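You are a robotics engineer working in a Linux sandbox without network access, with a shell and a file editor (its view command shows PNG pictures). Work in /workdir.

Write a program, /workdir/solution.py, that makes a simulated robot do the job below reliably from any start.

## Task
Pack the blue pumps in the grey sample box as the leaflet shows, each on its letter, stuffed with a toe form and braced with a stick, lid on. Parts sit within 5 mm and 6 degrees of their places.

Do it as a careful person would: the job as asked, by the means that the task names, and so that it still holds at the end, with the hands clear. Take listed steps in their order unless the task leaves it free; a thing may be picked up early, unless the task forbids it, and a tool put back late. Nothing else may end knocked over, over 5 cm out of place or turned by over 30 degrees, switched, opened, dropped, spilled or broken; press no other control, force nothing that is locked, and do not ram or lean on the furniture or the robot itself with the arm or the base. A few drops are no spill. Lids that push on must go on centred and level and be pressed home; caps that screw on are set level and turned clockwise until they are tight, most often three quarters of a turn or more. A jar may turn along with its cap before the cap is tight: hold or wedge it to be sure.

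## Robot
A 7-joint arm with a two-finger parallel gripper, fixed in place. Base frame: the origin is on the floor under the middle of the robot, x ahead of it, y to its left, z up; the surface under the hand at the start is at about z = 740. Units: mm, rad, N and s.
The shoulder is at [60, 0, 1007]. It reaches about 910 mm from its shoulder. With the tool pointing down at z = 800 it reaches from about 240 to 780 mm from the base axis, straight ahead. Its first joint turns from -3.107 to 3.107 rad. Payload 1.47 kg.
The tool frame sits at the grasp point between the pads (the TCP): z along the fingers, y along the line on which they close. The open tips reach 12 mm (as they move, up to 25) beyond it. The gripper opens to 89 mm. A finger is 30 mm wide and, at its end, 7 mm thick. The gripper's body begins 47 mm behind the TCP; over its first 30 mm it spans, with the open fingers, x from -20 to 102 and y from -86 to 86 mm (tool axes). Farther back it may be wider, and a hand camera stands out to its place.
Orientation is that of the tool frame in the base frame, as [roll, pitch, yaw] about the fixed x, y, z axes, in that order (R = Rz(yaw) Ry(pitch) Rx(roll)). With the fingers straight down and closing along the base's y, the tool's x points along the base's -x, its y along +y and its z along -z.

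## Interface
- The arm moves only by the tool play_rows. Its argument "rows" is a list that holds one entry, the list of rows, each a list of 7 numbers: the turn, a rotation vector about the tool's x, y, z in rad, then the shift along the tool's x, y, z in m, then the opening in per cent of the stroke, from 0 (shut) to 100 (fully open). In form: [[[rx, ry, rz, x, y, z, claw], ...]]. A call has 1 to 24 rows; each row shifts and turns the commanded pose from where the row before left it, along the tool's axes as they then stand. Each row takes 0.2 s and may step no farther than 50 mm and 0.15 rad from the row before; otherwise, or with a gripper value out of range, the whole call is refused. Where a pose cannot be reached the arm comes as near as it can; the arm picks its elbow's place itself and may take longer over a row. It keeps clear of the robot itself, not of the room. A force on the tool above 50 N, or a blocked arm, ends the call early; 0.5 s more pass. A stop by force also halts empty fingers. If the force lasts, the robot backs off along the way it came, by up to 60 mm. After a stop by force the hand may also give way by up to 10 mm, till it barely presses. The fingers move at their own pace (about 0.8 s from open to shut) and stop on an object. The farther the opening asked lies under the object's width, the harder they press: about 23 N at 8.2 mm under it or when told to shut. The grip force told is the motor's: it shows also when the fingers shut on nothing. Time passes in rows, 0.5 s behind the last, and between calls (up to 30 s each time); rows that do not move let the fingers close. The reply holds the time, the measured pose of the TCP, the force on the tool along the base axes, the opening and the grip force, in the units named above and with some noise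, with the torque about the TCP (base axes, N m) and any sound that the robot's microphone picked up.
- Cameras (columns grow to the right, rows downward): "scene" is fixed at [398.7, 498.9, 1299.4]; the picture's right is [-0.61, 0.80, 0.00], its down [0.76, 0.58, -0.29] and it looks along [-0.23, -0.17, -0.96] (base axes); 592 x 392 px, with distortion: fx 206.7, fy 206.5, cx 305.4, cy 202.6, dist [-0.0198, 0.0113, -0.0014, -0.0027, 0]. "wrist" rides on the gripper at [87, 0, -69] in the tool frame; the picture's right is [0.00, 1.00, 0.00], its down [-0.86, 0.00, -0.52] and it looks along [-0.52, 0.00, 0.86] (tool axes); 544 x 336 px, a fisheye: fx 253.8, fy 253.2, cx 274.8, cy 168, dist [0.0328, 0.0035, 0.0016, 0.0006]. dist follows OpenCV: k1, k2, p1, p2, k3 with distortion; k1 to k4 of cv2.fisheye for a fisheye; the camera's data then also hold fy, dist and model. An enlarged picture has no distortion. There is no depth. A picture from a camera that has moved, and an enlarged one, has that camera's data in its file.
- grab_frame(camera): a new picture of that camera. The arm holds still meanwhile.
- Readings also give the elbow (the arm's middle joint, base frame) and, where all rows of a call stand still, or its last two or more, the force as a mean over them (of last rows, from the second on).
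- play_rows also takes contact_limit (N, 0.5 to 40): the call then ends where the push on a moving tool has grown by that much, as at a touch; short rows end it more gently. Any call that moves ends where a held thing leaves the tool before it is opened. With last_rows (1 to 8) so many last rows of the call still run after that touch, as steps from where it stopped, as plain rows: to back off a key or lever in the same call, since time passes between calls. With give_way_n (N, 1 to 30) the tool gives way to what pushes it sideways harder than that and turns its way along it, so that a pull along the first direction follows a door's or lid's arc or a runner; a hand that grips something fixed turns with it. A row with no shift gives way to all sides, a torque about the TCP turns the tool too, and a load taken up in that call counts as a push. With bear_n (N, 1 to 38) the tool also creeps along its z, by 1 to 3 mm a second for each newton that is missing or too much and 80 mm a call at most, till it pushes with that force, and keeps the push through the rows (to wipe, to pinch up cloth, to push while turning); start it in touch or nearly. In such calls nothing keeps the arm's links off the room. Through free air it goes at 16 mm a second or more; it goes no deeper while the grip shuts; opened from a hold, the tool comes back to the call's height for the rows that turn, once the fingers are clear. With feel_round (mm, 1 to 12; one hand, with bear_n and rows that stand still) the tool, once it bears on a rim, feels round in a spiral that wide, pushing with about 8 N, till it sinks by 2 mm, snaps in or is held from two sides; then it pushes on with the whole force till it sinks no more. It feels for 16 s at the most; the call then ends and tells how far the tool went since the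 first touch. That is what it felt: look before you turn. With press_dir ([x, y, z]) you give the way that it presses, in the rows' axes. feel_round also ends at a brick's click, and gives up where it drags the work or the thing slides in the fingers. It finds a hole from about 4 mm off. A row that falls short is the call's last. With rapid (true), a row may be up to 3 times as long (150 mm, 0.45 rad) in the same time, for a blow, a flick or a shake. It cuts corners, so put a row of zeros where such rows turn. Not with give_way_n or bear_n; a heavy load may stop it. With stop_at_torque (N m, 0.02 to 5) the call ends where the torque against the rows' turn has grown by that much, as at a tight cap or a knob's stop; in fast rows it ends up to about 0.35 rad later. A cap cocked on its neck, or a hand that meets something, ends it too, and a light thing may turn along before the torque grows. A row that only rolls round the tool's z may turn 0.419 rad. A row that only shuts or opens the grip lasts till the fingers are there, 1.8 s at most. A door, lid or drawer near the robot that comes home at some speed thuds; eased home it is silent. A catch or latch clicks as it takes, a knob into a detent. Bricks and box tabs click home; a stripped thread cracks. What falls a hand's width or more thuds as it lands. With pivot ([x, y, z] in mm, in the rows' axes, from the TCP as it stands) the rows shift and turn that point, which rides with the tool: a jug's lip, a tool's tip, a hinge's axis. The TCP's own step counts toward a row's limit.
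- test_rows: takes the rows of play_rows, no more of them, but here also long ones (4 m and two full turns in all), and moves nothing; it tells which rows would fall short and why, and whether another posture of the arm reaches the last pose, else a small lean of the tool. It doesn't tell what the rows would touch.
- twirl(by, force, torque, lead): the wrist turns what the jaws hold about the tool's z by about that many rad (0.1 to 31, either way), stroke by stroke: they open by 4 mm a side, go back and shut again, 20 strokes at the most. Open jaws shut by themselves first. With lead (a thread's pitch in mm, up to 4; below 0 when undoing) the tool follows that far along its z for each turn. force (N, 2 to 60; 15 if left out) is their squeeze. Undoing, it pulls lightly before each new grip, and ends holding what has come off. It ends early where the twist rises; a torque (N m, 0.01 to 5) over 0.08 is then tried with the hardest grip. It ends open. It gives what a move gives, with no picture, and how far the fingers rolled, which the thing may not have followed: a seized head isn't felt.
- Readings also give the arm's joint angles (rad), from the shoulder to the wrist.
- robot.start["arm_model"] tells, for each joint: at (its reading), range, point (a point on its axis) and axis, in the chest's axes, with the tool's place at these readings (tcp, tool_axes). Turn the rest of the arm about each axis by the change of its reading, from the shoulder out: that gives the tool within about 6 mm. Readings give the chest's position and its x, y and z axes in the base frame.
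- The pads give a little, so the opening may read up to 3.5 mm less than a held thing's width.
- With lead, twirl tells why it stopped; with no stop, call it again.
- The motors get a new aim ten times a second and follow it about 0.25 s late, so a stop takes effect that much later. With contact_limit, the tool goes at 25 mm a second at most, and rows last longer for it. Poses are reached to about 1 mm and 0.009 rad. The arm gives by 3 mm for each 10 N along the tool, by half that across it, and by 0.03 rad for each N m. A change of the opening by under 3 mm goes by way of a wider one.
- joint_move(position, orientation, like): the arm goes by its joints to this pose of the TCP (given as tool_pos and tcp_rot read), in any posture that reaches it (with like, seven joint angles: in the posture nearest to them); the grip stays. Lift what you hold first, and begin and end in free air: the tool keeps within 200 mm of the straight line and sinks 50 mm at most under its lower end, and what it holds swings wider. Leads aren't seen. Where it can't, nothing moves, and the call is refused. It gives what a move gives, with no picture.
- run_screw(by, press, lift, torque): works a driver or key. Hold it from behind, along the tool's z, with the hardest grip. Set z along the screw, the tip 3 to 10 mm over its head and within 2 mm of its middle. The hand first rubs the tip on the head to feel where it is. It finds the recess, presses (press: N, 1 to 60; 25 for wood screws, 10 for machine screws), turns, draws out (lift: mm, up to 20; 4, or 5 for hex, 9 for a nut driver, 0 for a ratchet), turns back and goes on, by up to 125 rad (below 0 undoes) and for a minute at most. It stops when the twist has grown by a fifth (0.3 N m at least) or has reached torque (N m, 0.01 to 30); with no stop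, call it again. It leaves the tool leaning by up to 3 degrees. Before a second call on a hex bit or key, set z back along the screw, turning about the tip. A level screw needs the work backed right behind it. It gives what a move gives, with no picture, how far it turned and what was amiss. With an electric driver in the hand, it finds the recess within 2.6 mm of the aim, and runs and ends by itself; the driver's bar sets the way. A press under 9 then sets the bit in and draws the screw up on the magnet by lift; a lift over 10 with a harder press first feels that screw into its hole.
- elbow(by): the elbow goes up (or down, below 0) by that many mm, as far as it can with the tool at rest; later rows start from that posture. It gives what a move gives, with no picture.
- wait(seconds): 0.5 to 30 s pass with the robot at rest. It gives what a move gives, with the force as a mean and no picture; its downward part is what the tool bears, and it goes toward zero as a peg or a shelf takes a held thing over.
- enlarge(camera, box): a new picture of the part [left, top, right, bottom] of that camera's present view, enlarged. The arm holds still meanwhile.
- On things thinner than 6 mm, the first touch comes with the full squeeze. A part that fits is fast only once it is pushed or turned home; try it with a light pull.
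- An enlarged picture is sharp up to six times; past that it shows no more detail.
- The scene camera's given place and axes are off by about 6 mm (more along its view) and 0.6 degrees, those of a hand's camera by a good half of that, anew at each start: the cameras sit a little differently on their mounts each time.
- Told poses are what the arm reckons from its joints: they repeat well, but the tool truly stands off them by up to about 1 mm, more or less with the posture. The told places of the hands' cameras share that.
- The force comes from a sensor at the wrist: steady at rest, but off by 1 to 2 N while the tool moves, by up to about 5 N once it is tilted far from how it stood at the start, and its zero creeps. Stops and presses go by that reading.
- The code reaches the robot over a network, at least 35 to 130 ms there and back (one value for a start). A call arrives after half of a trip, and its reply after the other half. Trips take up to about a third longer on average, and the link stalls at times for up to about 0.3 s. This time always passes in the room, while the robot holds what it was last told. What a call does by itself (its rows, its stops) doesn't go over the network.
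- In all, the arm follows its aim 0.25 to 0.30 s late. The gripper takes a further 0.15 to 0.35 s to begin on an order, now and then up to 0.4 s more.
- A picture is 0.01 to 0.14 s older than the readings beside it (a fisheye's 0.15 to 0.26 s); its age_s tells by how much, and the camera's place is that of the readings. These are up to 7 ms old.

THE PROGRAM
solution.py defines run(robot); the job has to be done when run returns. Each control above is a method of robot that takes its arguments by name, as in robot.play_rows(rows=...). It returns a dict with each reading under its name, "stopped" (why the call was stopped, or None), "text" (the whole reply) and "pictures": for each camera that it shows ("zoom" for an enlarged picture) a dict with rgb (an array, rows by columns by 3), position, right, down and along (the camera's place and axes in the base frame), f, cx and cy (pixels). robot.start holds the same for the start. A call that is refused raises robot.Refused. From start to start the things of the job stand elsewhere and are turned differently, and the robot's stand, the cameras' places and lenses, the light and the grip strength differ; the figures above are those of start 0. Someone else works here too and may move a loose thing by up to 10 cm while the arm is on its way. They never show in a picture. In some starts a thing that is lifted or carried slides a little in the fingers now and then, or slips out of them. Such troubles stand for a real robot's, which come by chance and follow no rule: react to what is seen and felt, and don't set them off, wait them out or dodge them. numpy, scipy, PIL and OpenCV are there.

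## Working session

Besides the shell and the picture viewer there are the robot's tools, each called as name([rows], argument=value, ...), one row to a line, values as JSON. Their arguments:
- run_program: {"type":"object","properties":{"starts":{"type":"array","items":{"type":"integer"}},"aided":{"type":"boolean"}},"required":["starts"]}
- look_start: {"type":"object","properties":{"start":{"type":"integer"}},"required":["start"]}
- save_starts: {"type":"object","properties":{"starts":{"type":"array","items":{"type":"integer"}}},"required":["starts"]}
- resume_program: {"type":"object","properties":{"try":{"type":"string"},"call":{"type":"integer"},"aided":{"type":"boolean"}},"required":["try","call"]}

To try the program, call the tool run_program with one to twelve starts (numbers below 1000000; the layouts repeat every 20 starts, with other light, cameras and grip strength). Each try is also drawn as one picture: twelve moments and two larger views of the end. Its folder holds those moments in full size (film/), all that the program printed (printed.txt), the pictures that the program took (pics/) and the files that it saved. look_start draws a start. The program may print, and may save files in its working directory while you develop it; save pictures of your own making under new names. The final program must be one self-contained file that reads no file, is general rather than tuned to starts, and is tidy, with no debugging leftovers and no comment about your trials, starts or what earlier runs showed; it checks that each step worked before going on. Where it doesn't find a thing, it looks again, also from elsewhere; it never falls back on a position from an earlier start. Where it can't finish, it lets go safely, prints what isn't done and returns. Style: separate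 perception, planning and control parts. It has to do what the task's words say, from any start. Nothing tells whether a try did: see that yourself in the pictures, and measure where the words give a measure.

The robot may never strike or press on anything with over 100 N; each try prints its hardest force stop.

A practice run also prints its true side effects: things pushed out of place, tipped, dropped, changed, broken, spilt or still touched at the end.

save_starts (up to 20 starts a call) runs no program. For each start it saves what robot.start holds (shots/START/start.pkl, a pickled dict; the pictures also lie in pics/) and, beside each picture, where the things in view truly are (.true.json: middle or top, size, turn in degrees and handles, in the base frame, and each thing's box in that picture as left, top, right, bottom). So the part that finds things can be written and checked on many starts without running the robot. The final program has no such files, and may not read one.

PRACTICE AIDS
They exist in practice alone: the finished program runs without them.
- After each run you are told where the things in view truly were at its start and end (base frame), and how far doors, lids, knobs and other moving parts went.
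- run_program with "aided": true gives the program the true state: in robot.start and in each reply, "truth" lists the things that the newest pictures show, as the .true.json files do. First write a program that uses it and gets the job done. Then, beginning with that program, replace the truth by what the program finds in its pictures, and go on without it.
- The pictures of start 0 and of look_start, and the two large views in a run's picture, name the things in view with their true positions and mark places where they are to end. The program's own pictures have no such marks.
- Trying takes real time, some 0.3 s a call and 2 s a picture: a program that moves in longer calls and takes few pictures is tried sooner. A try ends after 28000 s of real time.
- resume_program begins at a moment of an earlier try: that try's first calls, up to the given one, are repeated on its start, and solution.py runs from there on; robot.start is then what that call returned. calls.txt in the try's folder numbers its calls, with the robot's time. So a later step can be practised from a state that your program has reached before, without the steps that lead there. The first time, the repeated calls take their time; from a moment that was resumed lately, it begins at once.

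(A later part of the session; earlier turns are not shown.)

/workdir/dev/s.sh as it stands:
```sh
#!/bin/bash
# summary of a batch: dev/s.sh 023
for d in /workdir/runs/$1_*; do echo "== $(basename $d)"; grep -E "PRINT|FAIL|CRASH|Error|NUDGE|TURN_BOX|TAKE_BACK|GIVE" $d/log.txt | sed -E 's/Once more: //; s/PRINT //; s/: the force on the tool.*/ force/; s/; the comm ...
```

run_program(starts=[86,89,90,91,92,93,94,95], aided=true)

```text
start 86: the program ran to its end; ended at 654 s after 297 calls; force stops 0; side effects: none; picture: runs/036_start86/film.png
truly, at the start (base frame, mm): sample box middle [520.0, 37.0, 787.0], turned -82.0 degrees; sample box lid middle [501.0, 325.0, 756.0], turned -2.0 degrees; box divider middle [360.0, 0.0, 775.0], turned -90.0 degrees; left blue pump middle [473.0, -296.0, 781.0], turned 179.0 degrees; pulp toe form middle [576.0, -248.0, 755.0], turned 173.0 degrees; shoe stick middle [676.0, -305.0, 759.0], turned 163.0 degrees; right blue pump middle [367.0, -306.0, 781.0], turned -176.0 degrees; pulp toe form middle [576.0, -365.0, 755.0], turned 175.0 degrees; shoe stick middle [717.0, -317.0, 759.0], turned 163.0 degrees; drying sachet middle [566.0, -434.0, 748.0], turned -94.0 degrees; heel tip carton middle [716.0, 249.0, 752.0], turned -165.0 degrees
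truly, at the end (base frame, mm): sample box middle [520.0, 38.0, 787.0], turned -82.0 degrees; sample box lid middle [521.0, 36.0, 820.0], turned -82.0 degrees; leaflet middle [722.0, 0.0, 963.0], turned -90.0 degrees; stick rest middle [697.0, -311.0, 750.0], turned -106.0 degrees
truly, parts that move: pink shoebox right inner wall turns from 90 (shut) to 0 (open) degrees: 0 at the start, 0 to 0 on the way, 0 at the end; pink shoebox right wall top turns from 90 (shut) to 0 (open) degrees: 0 at the start, 0 to 0 on the way, 0 at the end; pink shoebox right outer wall turns from 90 (shut) to 0 (open) degrees: -0 at the start, -0 to -0 on the way, -0 at the end

start 89: the program ran to its end; ended at 687 s after 316 calls; force stops 0; side effects: none; picture: runs/036_start89/film.png
truly, at the start (base frame, mm): sample box middle [531.0, 119.0, 787.0], turned -89.0 degrees; sample box lid middle [496.0, 435.0, 756.0], turned 3.0 degrees; box divider middle [372.0, 77.0, 775.0], turned -91.0 degrees; left blue pump middle [475.0, -209.0, 781.0], turned -179.0 degrees; pulp toe form middle [566.0, -125.0, 755.0], turned 169.0 degrees; shoe stick middle [685.0, -194.0, 759.0], turned -169.0 degrees; right blue pump middle [369.0, -205.0, 781.0], turned -177.0 degrees; pulp toe form middle [560.0, -234.0, 755.0], turned 179.0 degrees; shoe stick middle [726.0, -186.0, 759.0], turned -169.0 degrees; drying sachet middle [579.0, -306.0, 748.0], turned -91.0 degrees; heel tip carton middle [735.0, 399.0, 752.0], turned 150.0 degrees; leaflet middle [722.0, 100.0, 963.0], turned -90.0 degrees
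truly, at the end (base frame, mm): sample box middle [532.0, 120.0, 787.0], turned -89.0 degrees; sample box lid middle [532.0, 122.0, 820.0], turned -89.0 degrees; leaflet middle [722.0, 100.0, 963.0], turned -90.0 degrees; stick rest middle [705.0, -190.0, 750.0], turned -79.0 degrees
truly, parts that move: pink shoebox right inner wall turns from 90 (shut) to 0 (open) degrees: 0 at the start, 0 to 0 on the way, 0 at the end

start 90: the program ran to its end; ended at 635 s after 337 calls; force stops 0; side effects: none; picture: runs/036_start90/film.png
truly, at the start (base frame, mm): sample box middle [361.0, 354.0, 787.0], turned -46.0 degrees; sample box lid middle [152.0, 554.0, 756.0], turned 49.0 degrees; box divider middle [268.0, 236.0, 775.0], turned -44.0 degrees; left blue pump middle [553.0, 109.0, 781.0], turned -135.0 degrees; pulp toe form middle [561.0, 221.0, 755.0], turned -127.0 degrees; shoe stick middle [640.0, 240.0, 759.0], turned -140.0 degrees; right blue pump middle [481.0, 52.0, 781.0], turned -134.0 degrees; pulp toe form middle [632.0, 145.0, 755.0], turned -135.0 degrees; shoe stick middle [673.0, 267.0, 759.0], turned -140.0 degrees; drying sachet middle [747.0, 150.0, 748.0], turned -30.0 degrees; heel tip carton middle [299.0, 707.0, 752.0], turned -166.0 degrees; leaflet middle [510.0, 510.0, 963.0], turned -45.0 degrees
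truly, at the end (base frame, mm): sample box middle [168.0, 461.0, 787.0], turned 6.0 degrees; sample box lid middle [-42.0, 650.0, 756.0], turned 53.0 degrees; box divider middle [144.0, 461.0, 777.0], turned -174.0 degrees; left blue pump middle [141.0, 501.0, 783.0], turned -84.0 degrees; pulp toe form middle [195.0, 509.0, 763.0], turned -84.0 degrees; shoe stick middle [107.0, 499.0, 780.0], turned -85.0 degrees; right blue pump middle [150.0, 409.0, 783.0], turned 96.0 degrees; pulp toe form middle [96.0, 403.0, 763.0], turned 97.0 degrees; shoe stick middle [183.0, 413.0, 780.0], turned 95.0 degrees; drying sachet middle [747.0, 150.0, 748.0], turned -30.0 degrees; heel tip carton middle [299.0, 707.0, 752.0], turned -166.0 degrees; leaflet middle [510.0, 510.0, 963.0], turned -45.0 degrees

start 91: the program ran to its end; ended at 734 s after 320 calls; force stops 0; side effects: none; picture: runs/036_start91/film.png
truly, at the start (base frame, mm): sample box middle [414.0, 92.0, 787.0], turned -97.0 degrees; sample box lid middle [402.0, 425.0, 756.0], turned -8.0 degrees; box divider middle [250.0, 100.0, 775.0], turned -88.0 degrees; left blue pump middle [368.0, -214.0, 781.0], turned 180.0 degrees; pulp toe form middle [530.0, -140.0, 755.0], turned 175.0 degrees; shoe stick middle [612.0, -207.0, 759.0], turned -174.0 degrees; right blue pump middle [263.0, -228.0, 781.0], turned 179.0 degrees; pulp toe form middle [452.0, -177.0, 755.0], turned -165.0 degrees; shoe stick middle [654.0, -203.0, 759.0], turned -174.0 degrees; drying sachet middle [531.0, -266.0, 748.0], turned -125.0 degrees; flannel middle [356.0, -493.0, 757.0], its own corners [[250.0, -478.0, 742.0], [340.0, -531.0, 742.0], [458.0, -521.0, 741.0], [380.0, -429.0, 741.0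]], 23% lying open
truly, at the end (base frame, mm): sample box middle [414.0, 93.0, 787.0], turned -97.0 degrees; sample box lid middle [415.0, 95.0, 820.0], turned -97.0 degrees; leaflet middle [627.0, 90.0, 963.0], turned -90.0 degrees; stick rest middle [632.0, -205.0, 750.0], turned -84.0 degrees
truly, parts that move: pink shoebox right inner wall turns from 90 (shut) to 0 (open) degrees: 0 at the start, 0 to 0 on the way, 0 at the end

start 92: the program ran to its end; ended at 696 s after 316 calls; force stops 0; side effects: none; picture: runs/036_start92/film.png
truly, at the start (base frame, mm): sample box middle [370.0, 357.0, 787.0], turned -41.0 degrees; sample box lid middle [126.0, 592.0, 756.0], turned 48.0 degrees; box divider middle [247.0, 264.0, 775.0], turned -46.0 degrees; left blue pump middle [553.0, 109.0, 781.0], turned -135.0 degrees; pulp toe form middle [572.0, 232.0, 755.0], turned -134.0 degrees; shoe stick middle [716.0, 201.0, 759.0], turned -128.0 degrees; right blue pump middle [478.0, 37.0, 781.0], turned -134.0 degrees; pulp toe form middle [632.0, 156.0, 755.0], turned -143.0 degrees; shoe stick middle [742.0, 235.0, 759.0], turned -128.0 degrees; drying sachet middle [694.0, 99.0, 748.0], turned -46.0 degrees; heel tip carton middle [332.0, 695.0, 752.0], turned -147.0 degrees; leaflet middle [510.0, 510.0, 963.0], turned -45.0 degrees
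truly, at the end (base frame, mm): sample box middle [368.0, 357.0, 787.0], turned -41.0 degrees; sample box lid middle [367.0, 358.0, 820.0], turned -41.0 degrees; leaflet middle [510.0, 510.0, 963.0], turned -45.0 degrees; stick rest middle [729.0, 217.0, 750.0], turned -38.0 degrees
truly, parts that move: pink shoebox right inner wall turns from 90 (shut) to 0 (open) degrees: 0 at the start, 0 to 0 on the way, 0 at the end; pink shoebox right wall top turns from 90 (shut) to 0 (open) degrees: 0 at the start, 0 to 0 on the way, 0 at the end; pink shoebox right outer wall turns from 90 (shut) to 0 (open) degrees: -0 at the start, -0 to -0 on the way, -0 at the end

start 93: the program ran to its end; ended at 628 s after 298 calls; force stops 0; side effects: none; picture: runs/036_start93/film.png
truly, at the start (base frame, mm): sample box middle [364.0, 359.0, 787.0], turned -49.0 degrees; sample box lid middle [120.0, 587.0, 756.0], turned 37.0 degrees; box divider middle [208.0, 290.0, 775.0], turned -43.0 degrees; left blue pump middle [553.0, 109.0, 781.0], turned -135.0 degrees; pulp toe form middle [559.0, 227.0, 755.0], turned -135.0 degrees; shoe stick middle [641.0, 233.0, 759.0], turned -137.0 degrees; right blue pump middle [469.0, 29.0, 781.0], turned -134.0 degrees; pulp toe form middle [635.0, 147.0, 755.0], turned -136.0 degrees; shoe stick middle [672.0, 262.0, 759.0], turned -137.0 degrees; drying sachet middle [695.0, 94.0, 748.0], turned -52.0 degrees; heel tip carton middle [321.0, 718.0, 752.0], turned -126.0 degrees; leaflet middle [510.0, 510.0, 963.0], turned -45.0 degrees; stick rest middle [656.0, 247.0, 750.0], turned -47.0 degrees
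truly, at the end (base frame, mm): sample box lid middle [363.0, 361.0, 820.0], turned -49.0 degrees; leaflet middle [510.0, 510.0, 963.0], turned -45.0 degrees; stick rest middle [656.0, 247.0, 750.0], turned -47.0 degrees
truly, parts that move: pink shoebox right inner wall turns from 90 (shut) to 0 (open) degrees: 0 at the start, 0 to 0 on the way, 0 at the end; pink shoebox right wall top turns from 90 (shut) to 0 (open) degrees: 0 at the start, 0 to 0 on the way, 0 at the end

start 94: the program ran to its end; ended at 828 s after 374 calls; force stops 0; side effects: none; picture: runs/036_start94/film.png
truly, at the start (base frame, mm): sample box middle [348.0, 372.0, 787.0], turned -44.0 degrees; sample box lid middle [129.0, 587.0, 756.0], turned 47.0 degrees; box divider middle [247.0, 273.0, 775.0], turned -45.0 degrees; left blue pump middle [553.0, 109.0, 781.0], turned -135.0 degrees; pulp toe form middle [542.0, 247.0, 755.0], turned -123.0 degrees; shoe stick middle [679.0, 234.0, 759.0], turned -144.0 degrees; right blue pump middle [475.0, 43.0, 781.0], turned -135.0 degrees; pulp toe form middle [612.0, 173.0, 755.0], turned -140.0 degrees; shoe stick middle [713.0, 258.0, 759.0], turned -144.0 degrees; drying sachet middle [682.0, 114.0, 748.0], turned -47.0 degrees; heel tip carton middle [287.0, 743.0, 752.0], turned -118.0 degrees; leaflet middle [510.0, 510.0, 963.0], turned -45.0 degrees; stick rest middle [696.0, 246.0, 750.0], turned -54.0 degrees
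truly, at the end (base frame, mm): sample box middle [348.0, 372.0, 787.0], turned -44.0 degrees; sample box lid middle [348.0, 375.0, 820.0], turned -44.0 degrees; leaflet middle [510.0, 510.0, 963.0], turned -45.0 degrees; stick rest middle [697.0, 246.0, 750.0], turned -54.0 degrees
truly, parts that move: pink shoebox right inner wall turns from 90 (shut) to 0 (open) degrees: 0 at the start, 0 to 0 on the way, 0 at the end; pink shoebox right wall top turns from 90 (shut) to 0 (open) degrees: 0 at the start, 0 to 0 on the way, 0 at the end

start 95: the program ran to its end; ended at 638 s after 290 calls; force stops 0; side effects: none; picture: runs/036_start95/film.png
truly, at the start (base frame, mm): sample box middle [364.0, 357.0, 787.0], turned -44.0 degrees; sample box lid middle [146.0, 537.0, 756.0], turned 44.0 degrees; box divider middle [257.0, 251.0, 775.0], turned -48.0 degrees; left blue pump middle [550.0, 111.0, 781.0], turned -135.0 degrees; pulp toe form middle [560.0, 251.0, 755.0], turned -147.0 degrees; shoe stick middle [665.0, 263.0, 759.0], turned -142.0 degrees; right blue pump middle [473.0, 41.0, 781.0], turned -132.0 degrees; pulp toe form middle [638.0, 147.0, 755.0], turned -131.0 degrees; shoe stick middle [698.0, 289.0, 759.0], turned -142.0 degrees; drying sachet middle [713.0, 116.0, 748.0], turned -27.0 degrees; heel tip carton middle [297.0, 696.0, 752.0], turned -123.0 degrees; flannel middle [742.0, -97.0, 757.0], its own corners [[656.0, -161.0, 742.0], [757.0, -135.0, 742.0], [834.0, -45.0, 741.0], [714.0, -35.0, 741.0]], 23% lying open
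truly, at the end (base frame, mm): sample box middle [364.0, 357.0, 787.0], turned -44.0 degrees; sample box lid middle [364.0, 356.0, 820.0], turned -45.0 degrees; leaflet middle [510.0, 510.0, 963.0], turned -45.0 degrees; stick rest middle [682.0, 276.0, 750.0], turned -52.0 degrees
truly, parts that move: pink shoebox right inner wall turns from 90 (shut) to 0 (open) degrees: 0 at the start, 0 to 0 on the way, 0 at the end; pink shoebox right wall top turns from 90 (shut) to 0 (open) degrees: 0 at the start, 0 to 0 on the way, 0 at the end
```

```bash
cd /workdir; dev/s.sh 036; ls runs/036_start90
```

```text
== 036_start86
== 036_start89
[68|31] stopped in row 16: the held thing left the tool
[648|299] NUDGE_LID 
== 036_start90
[151|72] stopped in row 1: the held thing left the tool
[184|89] stopped in row 1: the held thing left the tool
[185|91] #21 track right pump FAIL m0.04 n168 c0.13 (51.7,61.6,111.0,21.9|t0/0) 
[200|98] #23 locat box FAIL m0.24 n116 c0.50 (222.4,13.8,0.0,-10.0|t0/0) 
[224|113] #27 find_ right pump FAIL m0.06 n565 c0.12 (224.8,191.5,111.0,32.4|t0/0) 
[230|117] #28 locat right pump FAIL m0.17 n184 c0.36 (224.8,191.5,-0.5,32.4|t0/0) 
[246|129] the right pump is not in the box.
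[275|144] the lid is not where it was.
[324|171] the lid is not where it was.
[382|200] the lid is not where it was.
[503|254] #57 locat lid FAIL m0.31 n202 c0.41 (340.2,388.0,0.0,-54.0|t0/0) 
[520|261] TURN_BOX lid
== 036_start91
[694|303] NUDGE_LID 
== 036_start92
[407|189] #45 still carton FAIL m0.00 n104 c0.06 (-63.7,22.4,0.0,3.4|t0/0) fit(-63.7,22.2,0.0,3.1|t0
[407|189] the carton is not under the hand.
[425|194] the carton is not where it was.
[657|299] NUDGE_LID 
== 036_start93
[591|282] NUDGE_LID 
== 036_start94
[617|283] #64 still lid FAIL m0.47 n72 c0.16 (-1.3,-0.8,0.0,0.1|t0/0) fit(2.6,-3.6,0.0,-1.0|t0/0)
[617|283] the lid is not under the hand.
[638|292] #66 still lid FAIL m0.48 n72 c0.16 (-1.3,-1.5,0.0,0.0|t0/0) fit(3.0,-4.1,0.0,-1.1|t0/0)
[638|292] the lid is not under the hand.
[659|301] #68 still lid FAIL m0.47 n73 c0.16 (-1.1,-1.5,0.0,0.0|t0/0) fit(2.9,-3.7,0.0,-0.9|t0/0)
[659|301] the lid is not under the hand.
[680|310] #70 still lid FAIL m0.49 n72 c0.17 (-1.2,-1.6,0.0,-0.0|t0/0) fit(2.9,-4.0,0.0,-1.0|t0/0)
[680|310] the lid is not under the hand.
[701|319] #72 still lid FAIL m0.49 n73 c0.17 (-1.2,-1.8,0.0,-0.0|t0/0) fit(3.3,-4.5,0.0,-1.2|t0/0)
[701|319] the lid is not under the hand.
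[722|328] #74 still lid FAIL m0.46 n72 c0.15 (-1.1,-1.7,0.0,-0.1|t0/0) fit(3.1,-4.6,0.0,-1.3|t0/0)
[722|328] the lid is not under the hand.
== 036_start95
[312|141] #34 track toe form FAIL m0.16 n90 c0.09 (-0.8,0.4,-0.3,0.4|t1/0) 
calls.txt
data.pkl
film
film.png
log.txt
pics
printed.txt
solution.py
```

```bash
cd /workdir; cat runs/036_start90/log.txt | cut -c1-220 | head -300
```

```text
[41|17] SURVEY box(0.1,0.7,0.0,-0.1 lid(0.1,-0.8,0.0,0.4 divider(0.1,-0.4,0.0,-0.4 left pu(-1.3,0.7,-0.5,0.0 right p(-1.3,0.4,-0.5,0.5 stick r(0.3,-0.2,0.0,0.0 stick(-0.4,-0.8,0.0,0.2 stick(1.2,-0.3,0.0,0.1 carton(0.6,0.
[41|17] FETCH divider
[50|21]   #6 locat divider OK m0.69 n291 c0.77 (0.2,-0.0,0.0,-0.5|t0/0) 
[54|23]   #7 still divider OK m0.68 n274 c0.59 (0.2,-0.0,0.0,-0.5|t0/0) fit(0.3,0.1,0.0,-0.5|t0/0)
[58|25]   shut 2.6
[64|27] DELIVER divider
[69|28]   SLIDE divider [1.5 0.5 5.6] at [208.   7. 143.] tilt 3
[71|31]   #8 locat box OK m0.67 n259 c0.84 (-0.4,0.6,0.0,-0.2|t0/0) 
[71|31]   #8 refit divider OK m0.76 n175 c0.63 (1.6,0.2,1.7,-0.1|t3/3) dh [1.9 0.3 3.4] [-0.1  2.9  0. ]
[71|31]   #8 track box OK m0.68 n257 c0.86 (-0.6,0.5,0.0,-0.3|t0/0) 
[74|32]   SLIDE divider [1.2 0.1 4.6] at [207.   8. 104.] tilt 4
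[74|33]   #9 refit divider OK m0.75 n189 c0.68 (2.0,-0.6,2.9,-0.2|t3/4) dh [3.2 0.5 3.3] [-0.3  3.2 -0.2]
[74|33]   #9 track box OK m0.72 n244 c0.84 (-0.5,0.7,0.0,-0.3|t0/0) 
[85|35]   STOP row 20: the force on the tool changed by as muc F [-0.5  0.3  0.4] w 2.6
[90|39]   #10 track divider OK m0.78 n273 c0.46 (-0.5,1.4,-0.1,0.3|t0/0) 
[90|39] SEATED divider est [-0.3  2.3 -0.1] -0.5 true [-0.4  1.7  0. ] -1.0
[90|39] FETCH left pump
[96|44]   #11 locat left pump OK m0.68 n201 c0.60 (-1.0,0.2,-0.5,0.1|t0/0) 
[100|46]   #12 still left pump OK m0.72 n190 c0.59 (-1.0,0.2,-0.5,0.1|t0/0) fit(-0.7,0.1,-0.5,0.1|t0/0)
[104|48]   shut 6.1
[110|50] DELIVER left pump
[115|51]   SLIDE left pump [ 0.3 -0.5  4.1] at [249.  15. 146.] tilt 4
[117|54]   #13 locat box OK m0.57 n124 c0.70 (-0.4,0.6,0.0,-0.1|t0/0) 
[117|54]   #13 refit left pump OK m0.62 n156 c0.60 (-1.9,-2.3,-0.8,-0.5|t3/4) dh [-2.4  3.2  5.3] [-2.6 -2.  -1.1]
[117|54]   #13 track box OK m0.56 n129 c0.70 (-0.3,0.5,0.0,-0.0|t0/0) 
[123|56]   #14 refit left pump OK m0.59 n158 c0.60 (-0.8,0.2,0.3,0.0|t0/1) dh [-0.1 -0.5 -0.6] [ 0.2 -0.1  0. ]
[123|56]   #14 track box OK m0.67 n78 c0.71 (-0.2,0.3,0.0,-0.0|t0/0) 
[131|61]   #15 track left pump OK m0.55 n208 c0.59 (-1.1,-0.0,-0.5,0.3|t0/0) 
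[131|61] SEATED left pump est [0.2 1.2 0. ] 0.3 true [0.4 0.8 0.5] -0.0
[131|61] FETCH right pump
[137|65]   #16 locat right pump OK m0.70 n208 c0.62 (-0.5,0.1,-0.5,0.3|t0/0) 
[140|67]   #17 still right pump OK m0.74 n201 c0.60 (-0.5,0.1,-0.5,0.3|t0/0) fit(-0.1,-0.2,-0.5,0.1|t0/0)
[144|69]   shut 6.1
[150|71]   SLIDE right pump [ -0.2 -14.9 111.8] at [  91. -302.   41.] tilt 0
[150|71] DELIVER right pump
[151|72]   STOP row 1: the held thing left the tool; the comman F [-0.1  0.4 -0.3] w 0.0
[151|72] PRINT Once more: stopped in row 1: the held thing left the tool; the commanded pose is now the m
[157|76]   #18 locat right pump OK m0.68 n289 c0.66 (-0.7,-0.0,-0.5,0.3|t0/0) 
[157|76] FETCH right pump
[163|80]   #19 locat right pump OK m0.68 n211 c0.64 (-0.5,-0.4,-0.5,0.2|t0/0) 
[167|82]   #20 still right pump OK m0.72 n192 c0.59 (-0.5,-0.4,-0.5,0.2|t0/0) fit(-0.3,-0.7,-0.5,0.1|t0/0)
[171|84]   shut 6.1
[177|86] DELIVER right pump
[180|87]   SLIDE right pump [ 0.5 27.   4.7] at [ 212. -137.  130.] tilt 5
[180|87]   MOVED sample box [-39.  29.   0.] tilt 0
[180|87]   MOVED sample box lid [-13.   7.   0.] tilt 0
[180|87]   MOVED box divider [-40.  26.   0.] tilt 0
[180|87]   MOVED left blue pump [-44.  30.   0.] tilt 0
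[183|88]   SLIDE right pump [-57.7 -11.6  76.2] at [177. -39.  53.] tilt 5
[183|88]   MOVED sample box [-150.   91.    0.] tilt 0
[183|88]   MOVED sample box lid [-156.   86.    0.] tilt 0
[183|88]   MOVED box divider [-151.   91.    0.] tilt 0
[183|88]   MOVED left blue pump [-153.   93.    0.] tilt 0
[184|89]   SLIDE right pump [-14.   14.4  12. ] at [193. -52.  41.] tilt 0
[184|89]   STOP row 1: the held thing left the tool; the comman F [-0.1  0.  -0.2] w 0.0
[184|89] PRINT Once more: stopped in row 1: the held thing left the tool; the commanded pose is now the m
[185|91]   #21 track right pump FAIL m0.04 n168 c0.13 (51.7,61.6,111.0,21.9|t0/0) 
[185|91] SEATED right pump est [ -0.3   0.6 109.5] -0.1 true [-291.6  -42.7   -1.5] -32.0
[200|98]   #23 locat box FAIL m0.24 n116 c0.50 (222.4,13.8,0.0,-10.0|t0/0) 
[205|101]   #24 locat box OK m0.53 n287 c0.87 (-1.6,0.6,0.0,0.4|t0/0) 
[220|109]   #26 track box OK m0.57 n235 c0.85 (-1.2,0.2,0.0,0.4|t0/0) 
[224|113]   #27 find_ right pump FAIL m0.06 n565 c0.12 (224.8,191.5,111.0,32.4|t0/0) 
[230|117]   #28 locat right pump FAIL m0.17 n184 c0.36 (224.8,191.5,-0.5,32.4|t0/0) 
[246|129]   #31 locat right pump OK m0.65 n525 c0.56 (-0.2,0.4,-0.5,0.2|t0/0) 
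[246|129] PRINT Once more: the right pump is not in the box.
[246|129] FETCH right pump
[256|134]   #32 locat right pump OK m0.67 n214 c0.58 (-0.3,-0.1,-0.5,0.0|t0/0) 
[259|136]   #33 still right pump OK m0.68 n193 c0.55 (-0.3,-0.1,-0.5,0.0|t0/0) fit(-0.1,-0.6,-0.5,0.0|t0/0)
[263|138]   shut 6.1
[269|140] DELIVER right pump
[275|144]   #34 locat box OK m0.56 n123 c0.84 (-1.1,-0.0,0.0,0.5|t0/0) 
[275|144]   #34 locat lid OK m0.33 n162 c0.46 (-286.0,-258.2,0.0,80.9|t0/0) 
[275|144] PRINT Once more: the lid is not where it was.
[275|144] DELIVER right pump
[280|148]   #35 locat box OK m0.60 n131 c0.79 (-0.8,-0.1,0.0,0.5|t0/0) 
[280|148]   #35 refit right pump OK m0.68 n167 c0.44 (0.6,-2.7,-0.8,-0.3|t3/3) dh [-0.7  3.5  1.5] [-3.3 -0.  -1.1]
[280|148]   #35 track box OK m0.59 n141 c0.82 (-0.6,-0.1,0.0,0.5|t0/0) 
[286|150]   #36 refit right pump OK m0.58 n164 c0.55 (-0.4,0.0,-1.4,-0.6|t1/1) dh [-0.3 -0.   0.5] [ 0.5 -0.5  0.2]
[286|150]   #36 track box OK m0.47 n61 c0.73 (-1.0,1.3,0.0,-0.1|t0/0) 
[294|155]   #37 track right pump OK m0.63 n226 c0.51 (-0.5,-0.6,-0.8,0.3|t0/0) 
[294|155] SEATED right pump est [-1.6  0.3 -0.3] 0.4 true [-0.  -0.4  0.5] -0.0
[294|155] FETCH toe form
[302|160]   #38 locat toe form OK m0.58 n136 c0.94 (-1.6,-0.0,0.5,-0.4|t0/0) 
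[305|162]   #39 still toe form OK m0.48 n149 c0.90 (-1.6,-0.0,0.5,-0.4|t0/0) fit(-1.9,0.0,0.5,-0.4|t0/0)
[309|164]   shut 17.9
[316|166] DELIVER toe form
[323|168]   short 2.8 0.005 q [-74 -14 149 114  15  48 -75]
[324|171]   #40 locat box OK m0.46 n138 c0.54 (-0.8,0.8,0.0,0.3|t0/0) 
[324|171]   #40 locat lid OK m0.40 n65 c0.52 (305.6,400.1,0.0,-54.4|t0/0) 
[324|171] PRINT Once more: the lid is not where it was.
[327|172] DELIVER toe form
[330|176]   #41 locat box OK m0.42 n139 c0.50 (-1.0,0.4,0.0,0.3|t0/0) 
[330|176]   #41 refit toe form OK m0.39 n94 c0.66 (-3.6,1.7,0.2,0.8|t8/8) dh [0.2 0.5 0.5] [-0.5  0.3  0. ]
[330|176]   #41 track left pump OK m0.54 n241 c0.57 (-0.1,0.3,-0.5,-0.2|t0/0) 
[336|178]   #42 refit toe form OK m0.44 n94 c0.63 (-3.8,1.4,0.6,0.6|t8/8) dh [-0.1 -0.1 -0.4] [-0.  -0.1  0.2]
[336|178]   #42 track left pump OK m0.52 n149 c0.61 (-0.4,0.5,-0.5,-0.0|t0/0) 
[344|181]   SLIDE toe form [ 1.5 -0.   3. ] at [207. 187.  23.] tilt 0
[349|184]   #43 track toe form OK m0.65 n110 c0.68 (-2.0,0.2,-0.1,-0.2|t1/0) 
[349|184] SEATED toe form est [ 0.7 -0.   0.2] -0.2 true [ 2.5  0.3 -0.5] 0.0
[349|184] FETCH toe form
[357|189]   #44 locat toe form OK m0.62 n135 c0.93 (-2.1,-0.4,0.5,-0.6|t0/0) 
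[361|191]   #45 still toe form OK m0.51 n150 c0.84 (-2.1,-0.4,0.5,-0.6|t0/0) fit(-2.8,-0.4,0.5,-0.8|t0/0)
[365|193]   shut 17.9
[371|195] DELIVER toe form
[382|200]   #46 locat box OK m0.54 n132 c0.69 (-1.3,0.0,0.0,0.3|t0/0) 
[382|200]   #46 locat lid OK m0.37 n109 c0.69 (340.2,388.0,0.0,-54.0|t0/0) 
[382|200] PRINT Once more: the lid is not where it was.
[384|201] DELIVER toe form
[387|205]   #47 locat box OK m0.53 n128 c0.71 (-1.8,-0.3,0.0,0.2|t0/0) 
[387|205]   #47 refit toe form OK m0.58 n94 c0.69 (-3.8,1.8,1.5,1.1|t11/11) dh [ 1.3 -0.1  0.2] [-0.   2.1 -0.1]
[387|205]   #47 track right pump OK m0.56 n259 c0.61 (0.1,-0.1,-0.8,0.4|t0/0) 
[392|207]   #48 refit toe form OK m0.68 n94 c0.58 (-3.6,2.2,1.6,0.8|t10/10) dh [-0.3  0.4  0.5] [-0.2 -0.6  0. ]
[392|207]   #48 track right pump OK m0.51 n152 c0.51 (-0.1,0.4,-0.8,0.4|t0/0) 
[400|210]   SLIDE toe form [2.1 0.4 4. ] at [ 95. 281.  23.] tilt 0
[405|213]   #49 track toe form OK m0.71 n100 c0.53 (-0.6,-0.4,-0.5,0.1|t0/0) 
[405|213] SEATED toe form est [1.1 0.8 0. ] 1.7 true [ 1.6  2.1 -0.5] 2.0
[405|213] FETCH stick
[416|218]   #50 locat stick OK m0.80 n104 c0.91 (0.3,-0.2,0.0,0.2|t0/9) 
[420|220]   #51 still stick OK m0.80 n124 c0.91 (0.3,-0.2,0.0,0.2|t0/9) fit(0.1,-0.1,0.0,0.1|t0/9)
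[424|222]   shut 6.7
[430|224] DELIVER stick
[442|227]   short 2.6 0.002 q [-75 -12 151 122  18  36  99]
[444|230]   #52 locat box OK m0.51 n93 c0.57 (-8.3,-0.4,0.0,0.1|t0/0) 
[444|230]   #52 refit stick OK m0.80 n55 c0.58 (-0.9,-0.2,-1.0,-0.0|t13/9) dh [0.2 0.3 0.2] [-0.3 -0.  -0.1]
[444|230]   #52 track left pump OK m0.67 n175 c0.64 (-0.6,-0.1,-0.5,-0.1|t0/0) 
[444|230]   #52 track toe form OK m0.57 n84 c0.81 (-2.4,-0.2,-0.1,-0.4|t1/0) 
[449|232]   #53 refit stick OK m0.62 n49 c0.48 (-1.2,-0.6,3.0,-0.1|t14/10) dh [-0.4 -0.  -3.4] [0.1 0.3 0. ]
[449|232]   #53 track left pump OK m0.66 n116 c0.66 (-0.3,-0.3,-0.5,-0.0|t0/0) 
[449|232]   #53 track toe form OK m0.54 n97 c0.24 (-2.0,-0.4,-0.1,-0.0|t1/0) 
[452|233]   STOP row 12: the force on the tool changed by as muc F [ 0.1 -0.4  0.4] w 6.7
[458|237]   #54 track stick OK m0.74 n84 c0.56 (-0.3,0.4,0.2,0.6|t10/11) 
[458|237] SEATED stick est [-0.6  1.2  0.1] 0.6 true [-0.4  0.4 -0.3] 0.0
[458|237] FETCH stick
[464|239]   short 2.5 0.003 q [-124  -34  131   88   26   71   53]
[471|242]   #55 locat stick OK m0.78 n104 c0.90 (1.4,0.3,0.0,0.1|t0/9) 
[475|244]   #56 still stick OK m0.76 n124 c0.81 (1.4,0.3,0.0,0.1|t0/9) fit(0.8,1.2,0.0,0.2|t0/9)
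[479|246]   shut 6.7
[485|248] DELIVER stick
[503|254]   #57 locat box OK m0.62 n117 c0.74 (-0.9,1.0,0.0,0.2|t0/0) 
[503|254]   #57 locat lid FAIL m0.31 n202 c0.41 (340.2,388.0,0.0,-54.0|t0/0) 
[503|254]   #57 refit stick OK m0.61 n68 c0.61 (-1.2,1.4,-2.7,-0.1|t14/10) dh [ 0.3 -0.7  3.5] [0.4 0.1 0.7]
[503|254]   #57 track right pump OK m0.68 n156 c0.70 (-0.5,-0.4,-0.8,0.4|t0/0) 
[503|254]   #57 track toe form OK m0.59 n78 c0.89 (-0.8,-1.0,-0.5,-0.8|t0/0) 
[510|256]   #58 refit stick OK m0.67 n47 c0.55 (-0.9,-0.2,2.1,0.4|t13/10) dh [-0.6  1.2 -5. ] [-0.9 -0.5 -0.7]
[510|256]   #58 track right pump OK m0.67 n107 c0.76 (-0.3,-0.6,-0.8,0.7|t0/0) 
[510|256]   #58 track toe form OK m0.52 n83 c0.49 (-0.4,-1.0,-0.5,-0.5|t0/0) 
[513|257]   STOP row 14: the force on the tool changed by as muc F [-0.4 -0.2  0.8] w 6.7
[520|261]   #59 track stick OK m0.79 n78 c0.70 (-1.3,-0.5,-0.4,1.0|t10/14) 
[520|261] SEATED stick est [0.4 0.5 0. ] 0.3 true [1.6 0.2 0. ] -0.0
[520|261] TURN_BOX lid
[529|266]   #60 locat box OK m0.40 n131 c0.58 (-1.3,0.3,0.0,0.3|t0/0) 
[532|268]   #61 still box FAIL m0.29 n232 c0.28 (-1.3,0.3,0.0,0.3|t0/0) fit(-1.8,-0.0,0.0,0.3|t0/0)
[532|268]   #61 still divider OK m0.80 n216 c0.71 (-1.2,1.0,-0.1,-0.2|t0/0) fit(-0.8,0.3,-0.1,-0.0|t0/0)
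[536|270]   shut 2.6
[539|271]   MOVED sample box lid [-23.   3.   0.] tilt 0
[539|271]   MOVED left blue pump [-14.  -1.   0.] tilt 0
[539|271]   MOVED right blue pump [ 13. -14.   0.] tilt 0
[543|274]   #62 locat box OK m0.43 n199 c0.55 (-1.3,0.1,0.0,0.8|t0/0) 
[543|274] DRAG lid
[543|274] PRINT Once more: the lid cannot be gripped where it lies.
[543|274] TURN_BOX lid
[548|278]   #63 locat box OK m0.49 n129 c0.56 (-1.0,0.3,0.0,0.6|t0/0) 
[551|280]   #64 still box FAIL m0.32 n229 c0.25 (-1.0,0.3,0.0,0.6|t0/0) fit(-1.0,0.5,0.0,0.6|t0/0)
[551|280]   #64 still divider OK m0.77 n216 c0.77 (-1.6,-0.1,-0.1,0.2|t0/0) fit(-0.8,-0.2,-0.1,0.0|t0/0)
[554|282]   shut 2.6
[560|286]   #65 locat box OK m0.42 n212 c0.59 (-1.3,-0.2,0.0,0.1|t0/0) 
[560|286] DRAG lid
[560|286] PRINT Once more: the lid cannot be gripped where it lies.
[560|286] TURN_BOX lid
[565|290]   #66 locat box OK m0.39 n126 c0.56 (-1.3,-0.3,0.0,0.0|t0/0) 
[568|292]   #67 still box FAIL m0.27 n228 c0.25 (-1.3,-0.3,0.0,0.0|t0/0) fit(-1.1,-0.4,0.0,-0.0|t0/0)
[568|292]   #67 still divider OK m0.77 n222 c0.79 (-0.8,0.9,-0.1,-0.5|t0/0) fit(0.2,0.4,-0.1,-0.5|t0/0)
[572|294]   shut 2.6
[577|298]   #68 locat box OK m0.36 n200 c0.57 (-0.9,0.1,0.0,0.4|t0/0) 
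[577|298] DRAG lid
[577|298] PRINT Once more: the lid cannot be gripped where it lies.
[577|298] TURN_BOX lid
[582|302]   #69 locat box OK m0.37 n130 c0.58 (-0.8,0.0,0.0,0.2|t0/0) 
[582|302]   #69 locat lid FAIL m0.28 n187 c0.54 (320.7,415.6,0.0,-53.0|t0/0) 
[586|304]   #70 still box FAIL m0.27 n231 c0.25 (-0.8,0.0,0.0,0.2|t0/0) fit(-0.7,-0.1,0.0,0.1|t0/0)
[586|304]   #70 still divider OK m0.78 n219 c0.80 (-1.6,0.4,-0.1,-0.3|t0/0) fit(-0.6,-0.0,-0.1,-0.3|t0/0)
[590|306]   shut 2.6
[595|310]   #71 locat box OK m0.37 n218 c0.53 (-1.2,-0.4,0.0,-0.1|t0/0) 
[595|310] DRAG lid
[595|310] PRINT Once more: the lid cannot be gripped where it lies.
[595|310] TURN_BOX lid
[601|314]   #72 locat box OK m0.34 n133 c0.56 (-0.9,-0.5,0.0,-0.1|t0/0) 
[601|314]   #72 locat lid FAIL m0.32 n185 c0.51 (320.7,415.6,0.0,-53.0|t0/0) 
[604|316]   #73 still box FAIL m0.29 n228 c0.25 (-0.9,-0.5,0.0,-0.1|t0/0) fit(-0.8,-0.5,0.0,-0.2|t0/0)
[604|316]   #73 still divider OK m0.79 n213 c0.81 (-1.1,1.1,-0.1,-0.6|t0/0) fit(-0.1,0.8,-0.1,-0.6|t0/0)
[608|318]   shut 2.6
[610|319]   MOVED sample box [-10. -11.   0.] tilt 0
[610|319]   MOVED box divider [-10. -12.   0.] tilt 0
[610|319]   MOVED left blue pump [-13. -12.   0.] tilt 0
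[610|319]   MOVED right blue pump [ -6. -12.   0.] tilt 0
[614|322]   #74 locat box OK m0.39 n202 c0.57 (-1.0,0.6,0.0,0.3|t0/0) 
[614|322] DRAG lid
[614|322] PRINT Once more: the lid cannot be gripped where it lies.
[614|322] TURN_BOX lid
[619|326]   #75 locat box OK m0.41 n129 c0.60 (-0.7,0.4,0.0,0.3|t0/0) 
[619|326]   #75 locat lid OK m0.34 n164 c0.69 (371.9,349.2,0.0,-53.1|t0/0) 
[619|326] PRINT Once more: the lid is not where it was.
[619|326] TURN_BOX lid
[623|329]   #76 locat box OK m0.37 n129 c0.61 (-0.5,0.4,0.0,0.2|t0/0) 
[626|331]   #77 still box FAIL m0.27 n228 c0.28 (-0.5,0.4,0.0,0.2|t0/0) fit(-0.4,0.6,0.0,0.2|t0/0)
[626|331]   #77 still divider OK m0.80 n216 c0.77 (-0.8,0.2,-0.1,-0.2|t0/0) fit(0.1,0.1,-0.1,-0.3|t0/0)
[630|333]   shut 2.6
[635|337]   #78 locat box OK m0.39 n204 c0.58 (-1.4,0.3,0.0,-0.1|t0/0) 
[635|337] DRAG lid
[635|337] PRINT Once more: the lid cannot be gripped where it lies.
[635|337] PRINT Not done: the lid is not packed. Still out of the box: lid, carton, sachet.
[635|337] GIVE_UP 
[635|337] END cpu 85
```

```bash
cd /workdir; sed -n 66,95p runs/036_start90/calls.txt | cut -c1-260; cat runs/036_start90/printed.txt | tail -30 | cut -c1-250; cat dev/log.py
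```

```text
66 140.4 s play_rows
67 140.4 s grab_frame
68 142.8 s play_rows
69 144.3 s play_rows
70 145.7 s play_rows
71 150.4 s play_rows
72 151.4 s play_rows
73 152.9 s play_rows
74 155.8 s play_rows
75 156.8 s play_rows
76 156.9 s grab_frame
77 159.3 s play_rows
78 162.3 s play_rows
79 163.3 s play_rows
80 163.4 s grab_frame
81 166.9 s play_rows
82 166.9 s grab_frame
83 169.3 s play_rows
84 170.8 s play_rows
85 172.2 s play_rows
86 176.9 s play_rows
87 180.3 s play_rows
88 183.3 s play_rows
89 184.0 s play_rows
90 185.4 s play_rows
91 185.4 s grab_frame
92 188.9 s play_rows
93 192.1 s play_rows
94 193.1 s play_rows
95 193.2 s grab_frame
# ---- dev logging (monkeypatch)
exec(open('/workdir/dev/aid.py').read())
import pickle,traceback,time as _t
class LG: f=None; P=None; T=None; D=[]; depth=0; n=0
def log(*a):
    LG.f.write(f"[{LG.P.arm.reply['time']:.0f}|{LG.n}] "+' '.join(map(str,a))+'\n'); LG.f.flush()
def terr(part,pose=None):
    pose=part.pose if pose is None else pose
    c=[q for q in LG.T.parts if q.name==part.name and q.pose is not None]
    if not c or pose is None: return '-'
    q=min(c,key=lambda q:gap(q.pose,pose)[0]); e=min((inverse(q.pose@s)@pose for s in part.symmetries),key=lambda e:abs(heading(e)))
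    return f"({e[0,3]:.1f},{e[1,3]:.1f},{e[2,3]:.1f},{np.degrees(heading(e)):.1f}|t{np.degrees(tilt(pose)):.0f}/{q.truth.get('tilt')})"
_note=Arm._note
NAMES={'divider':'box divider','left pump':'left blue pump','right pump':'right blue pump','toe form':'pulp toe form','stick':'shoe stick','carton':'heel tip carton','sachet':'drying sachet','lid':'sample box lid'}
LG.rel=None; LG.W={}
def watch(arm,T):
    k=LG.P.kit; held=None
    if k.load:
        c=carry(arm.pose@k.hold,k.load.shape.middle); C=[t for t in T if t['name']==NAMES[k.load.name]]
        if C:
            held=min(C,key=lambda t:np.linalg.norm(c-t['centre'])); rel=carry(inverse(arm.pose),held['centre'])
            if LG.rel is not None and np.linalg.norm(rel-LG.rel)>2.5: log('  SLIDE',k.load.name,rel-LG.rel,'at',carry(inverse(k.station.pose),held['centre']).round(),'tilt',held.get('tilt'))
            LG.rel=rel
    else: LG.rel=None
    for t in T:
        if t is held or sum(u['name']==t['name'] for u in T)>1 or t['name'] in('pulp toe form','shoe stick'): LG.W.pop(t['name'],0); continue
        o=LG.W.get(t['name']); c=np.array(t['centre'],float); LG.W[t['name']]=c
        if o is not None and np.linalg.norm(c-o)>8: log('  MOVED',t['name'],c-o,'tilt',t.get('tilt'))
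def note(s,r):
    _note(s,r); LG.n+=1
    if LG.P and 'truth' in r: watch(s,r['truth'])
    if s.stopped and LG.P: log('  STOP',s.stopped[11:58],'F',s.force,'w',s.opening)
def picture(s):
    r=LG.r=s.robot.grab_frame(camera='wrist'); LG.n+=1
    if 'truth' in r:
        for p in LG.T.parts[1:]:
            if sum(t['name']==getattr(p,'truth',{}).get('name') for t in r['truth'])==2: p.pose=None
        take_truth(LG.T,r['truth'])
    return r['pictures']['wrist']
Arm._note=note; Arm.picture=picture
_fo=Arm.follow
def fo(s,poses,step=48.0,**o):
    r=_fo(s,poses,step,**o); d,a=gap(s.pose,poses[-1])
    if r and (d>2.5 or a>.02) and 'bear_n' not in o: log(f'  short {d:.1f} {a:.3f} q',np.degrees(s.joints).round().astype(int))
    return r
Arm.follow=fo
_so=Arm.set_opening
def so(s,o):
    _so(s,o)
    if o==0: log('  shut',s.opening)
Arm.set_opening=so
_look=Packer.look
def look(s):
    v=_look(s); k=s.kit
    LG.D.append(dict(pic=LG.r['pictures']['wrist'],tool=s.arm.pose.copy(),opening=s.arm.opening,truth=LG.r.get('truth'),n=LG.n,poses=[p.pose for p in k.parts],hosts=[k.parts.index(p.host) if p.host else None for p in k.parts],load=k.parts.index(k.load) if k.load else None,hold=k.hold,mount=s.eye.mount,tone=s.eye.tone))
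    return v
Packer.look=look
_fit=fit
def fit(views,guess,others):
    g=_fit(views,guess,others); LG.G.append(g); return g
LG.G=[]
def wrap_eye(name):
    f=getattr(Eye,name)
    def g(s,*a,**k):
        LG.G=[]; h=s.kit.hold; x=''; r=f(s,*a,**k); p=s.kit.load if name=='refit_load' else s.kit.lid if name=='find_lid_on_box' else a[0]
        b=max(LG.G,key=lambda g:g.merit)
        if name=='refit_load': x=f'dh {(s.kit.hold[:3,3]-h[:3,3])} {np.degrees(rotation_vector(s.kit.hold@inverse(h)))}'
        if name=='still_there': x='fit'+terr(p,b.pose)
        if len(LG.D)>6 or not r: log(f'  #{len(LG.D)-1}',name[:5],p.name,'OK' if r else 'FAIL',f'm{b.merit:.2f} n{b.seen:.0f} c{b.colour:.2f}',terr(p),x)
        return r
    setattr(Eye,name,g)
for n_ in ('find_near','locate','track','refit_load','still_there','find_lid_on_box'): wrap_eye(n_)
def wrap_job(name,after=None):
    f=getattr(Packer,name)
    def g(s,*a,**k):
        t=a[0] if a and isinstance(a[0],Task) else None
        if not after: log(name.upper(),t.part.name if t else '')
        try: return f(s,*a,**k)
        finally:
            if after: log(name.upper(),after(s,t))
    setattr(Packer,name,g)
def true_misfit(s,t):
    def tr(p):
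        c=[q for q in LG.T.parts if q.name==p.name and q.pose is not None]
        return min(c,key=lambda q:gap(q.pose,p.pose)[0]).pose if c else p.pose
    seat=tr(t.host)@t.seat; e=inverse(seat)@t.part.nearest(tr(t.part),seat); m=inverse(t.host.pose@t.seat)@t.part.nearest(t.part.pose,t.host.pose@t.seat)
    return f'{t.part.name} est {m[:3,3]} {np.degrees(heading(m)):.1f} true {e[:3,3]} {np.degrees(heading(e)):.1f}'
for n_ in ('drag','fetch','deliver','press_lid','turn_box','nudge_lid','take_back','review','give_up'): wrap_job(n_)
wrap_job('seated',true_misfit)
wrap_job('survey',lambda s,t:' '.join(p.name[:7]+terr(p).split('|')[0] for p in s.kit.parts[1:]))
_init=Packer.__init__
def init(s,r): _init(s,r); LG.P=s
Packer.__init__=init
_run=run
def run(robot):
    global print
    LG.f=open('log.txt','w'); LG.T=Kit(); LG.D=[]; LG.n=-1; LG.P=None
    print=lambda *a: log('PRINT',' '.join(map(str,a))[:90])
    try: _run(robot)
    except Exception: log('CRASH',traceback.format_exc()[-900:])
    finally:
        log('END cpu',round(_t.process_time())); pickle.dump(LG.D,open('data.pkl','wb'))
```

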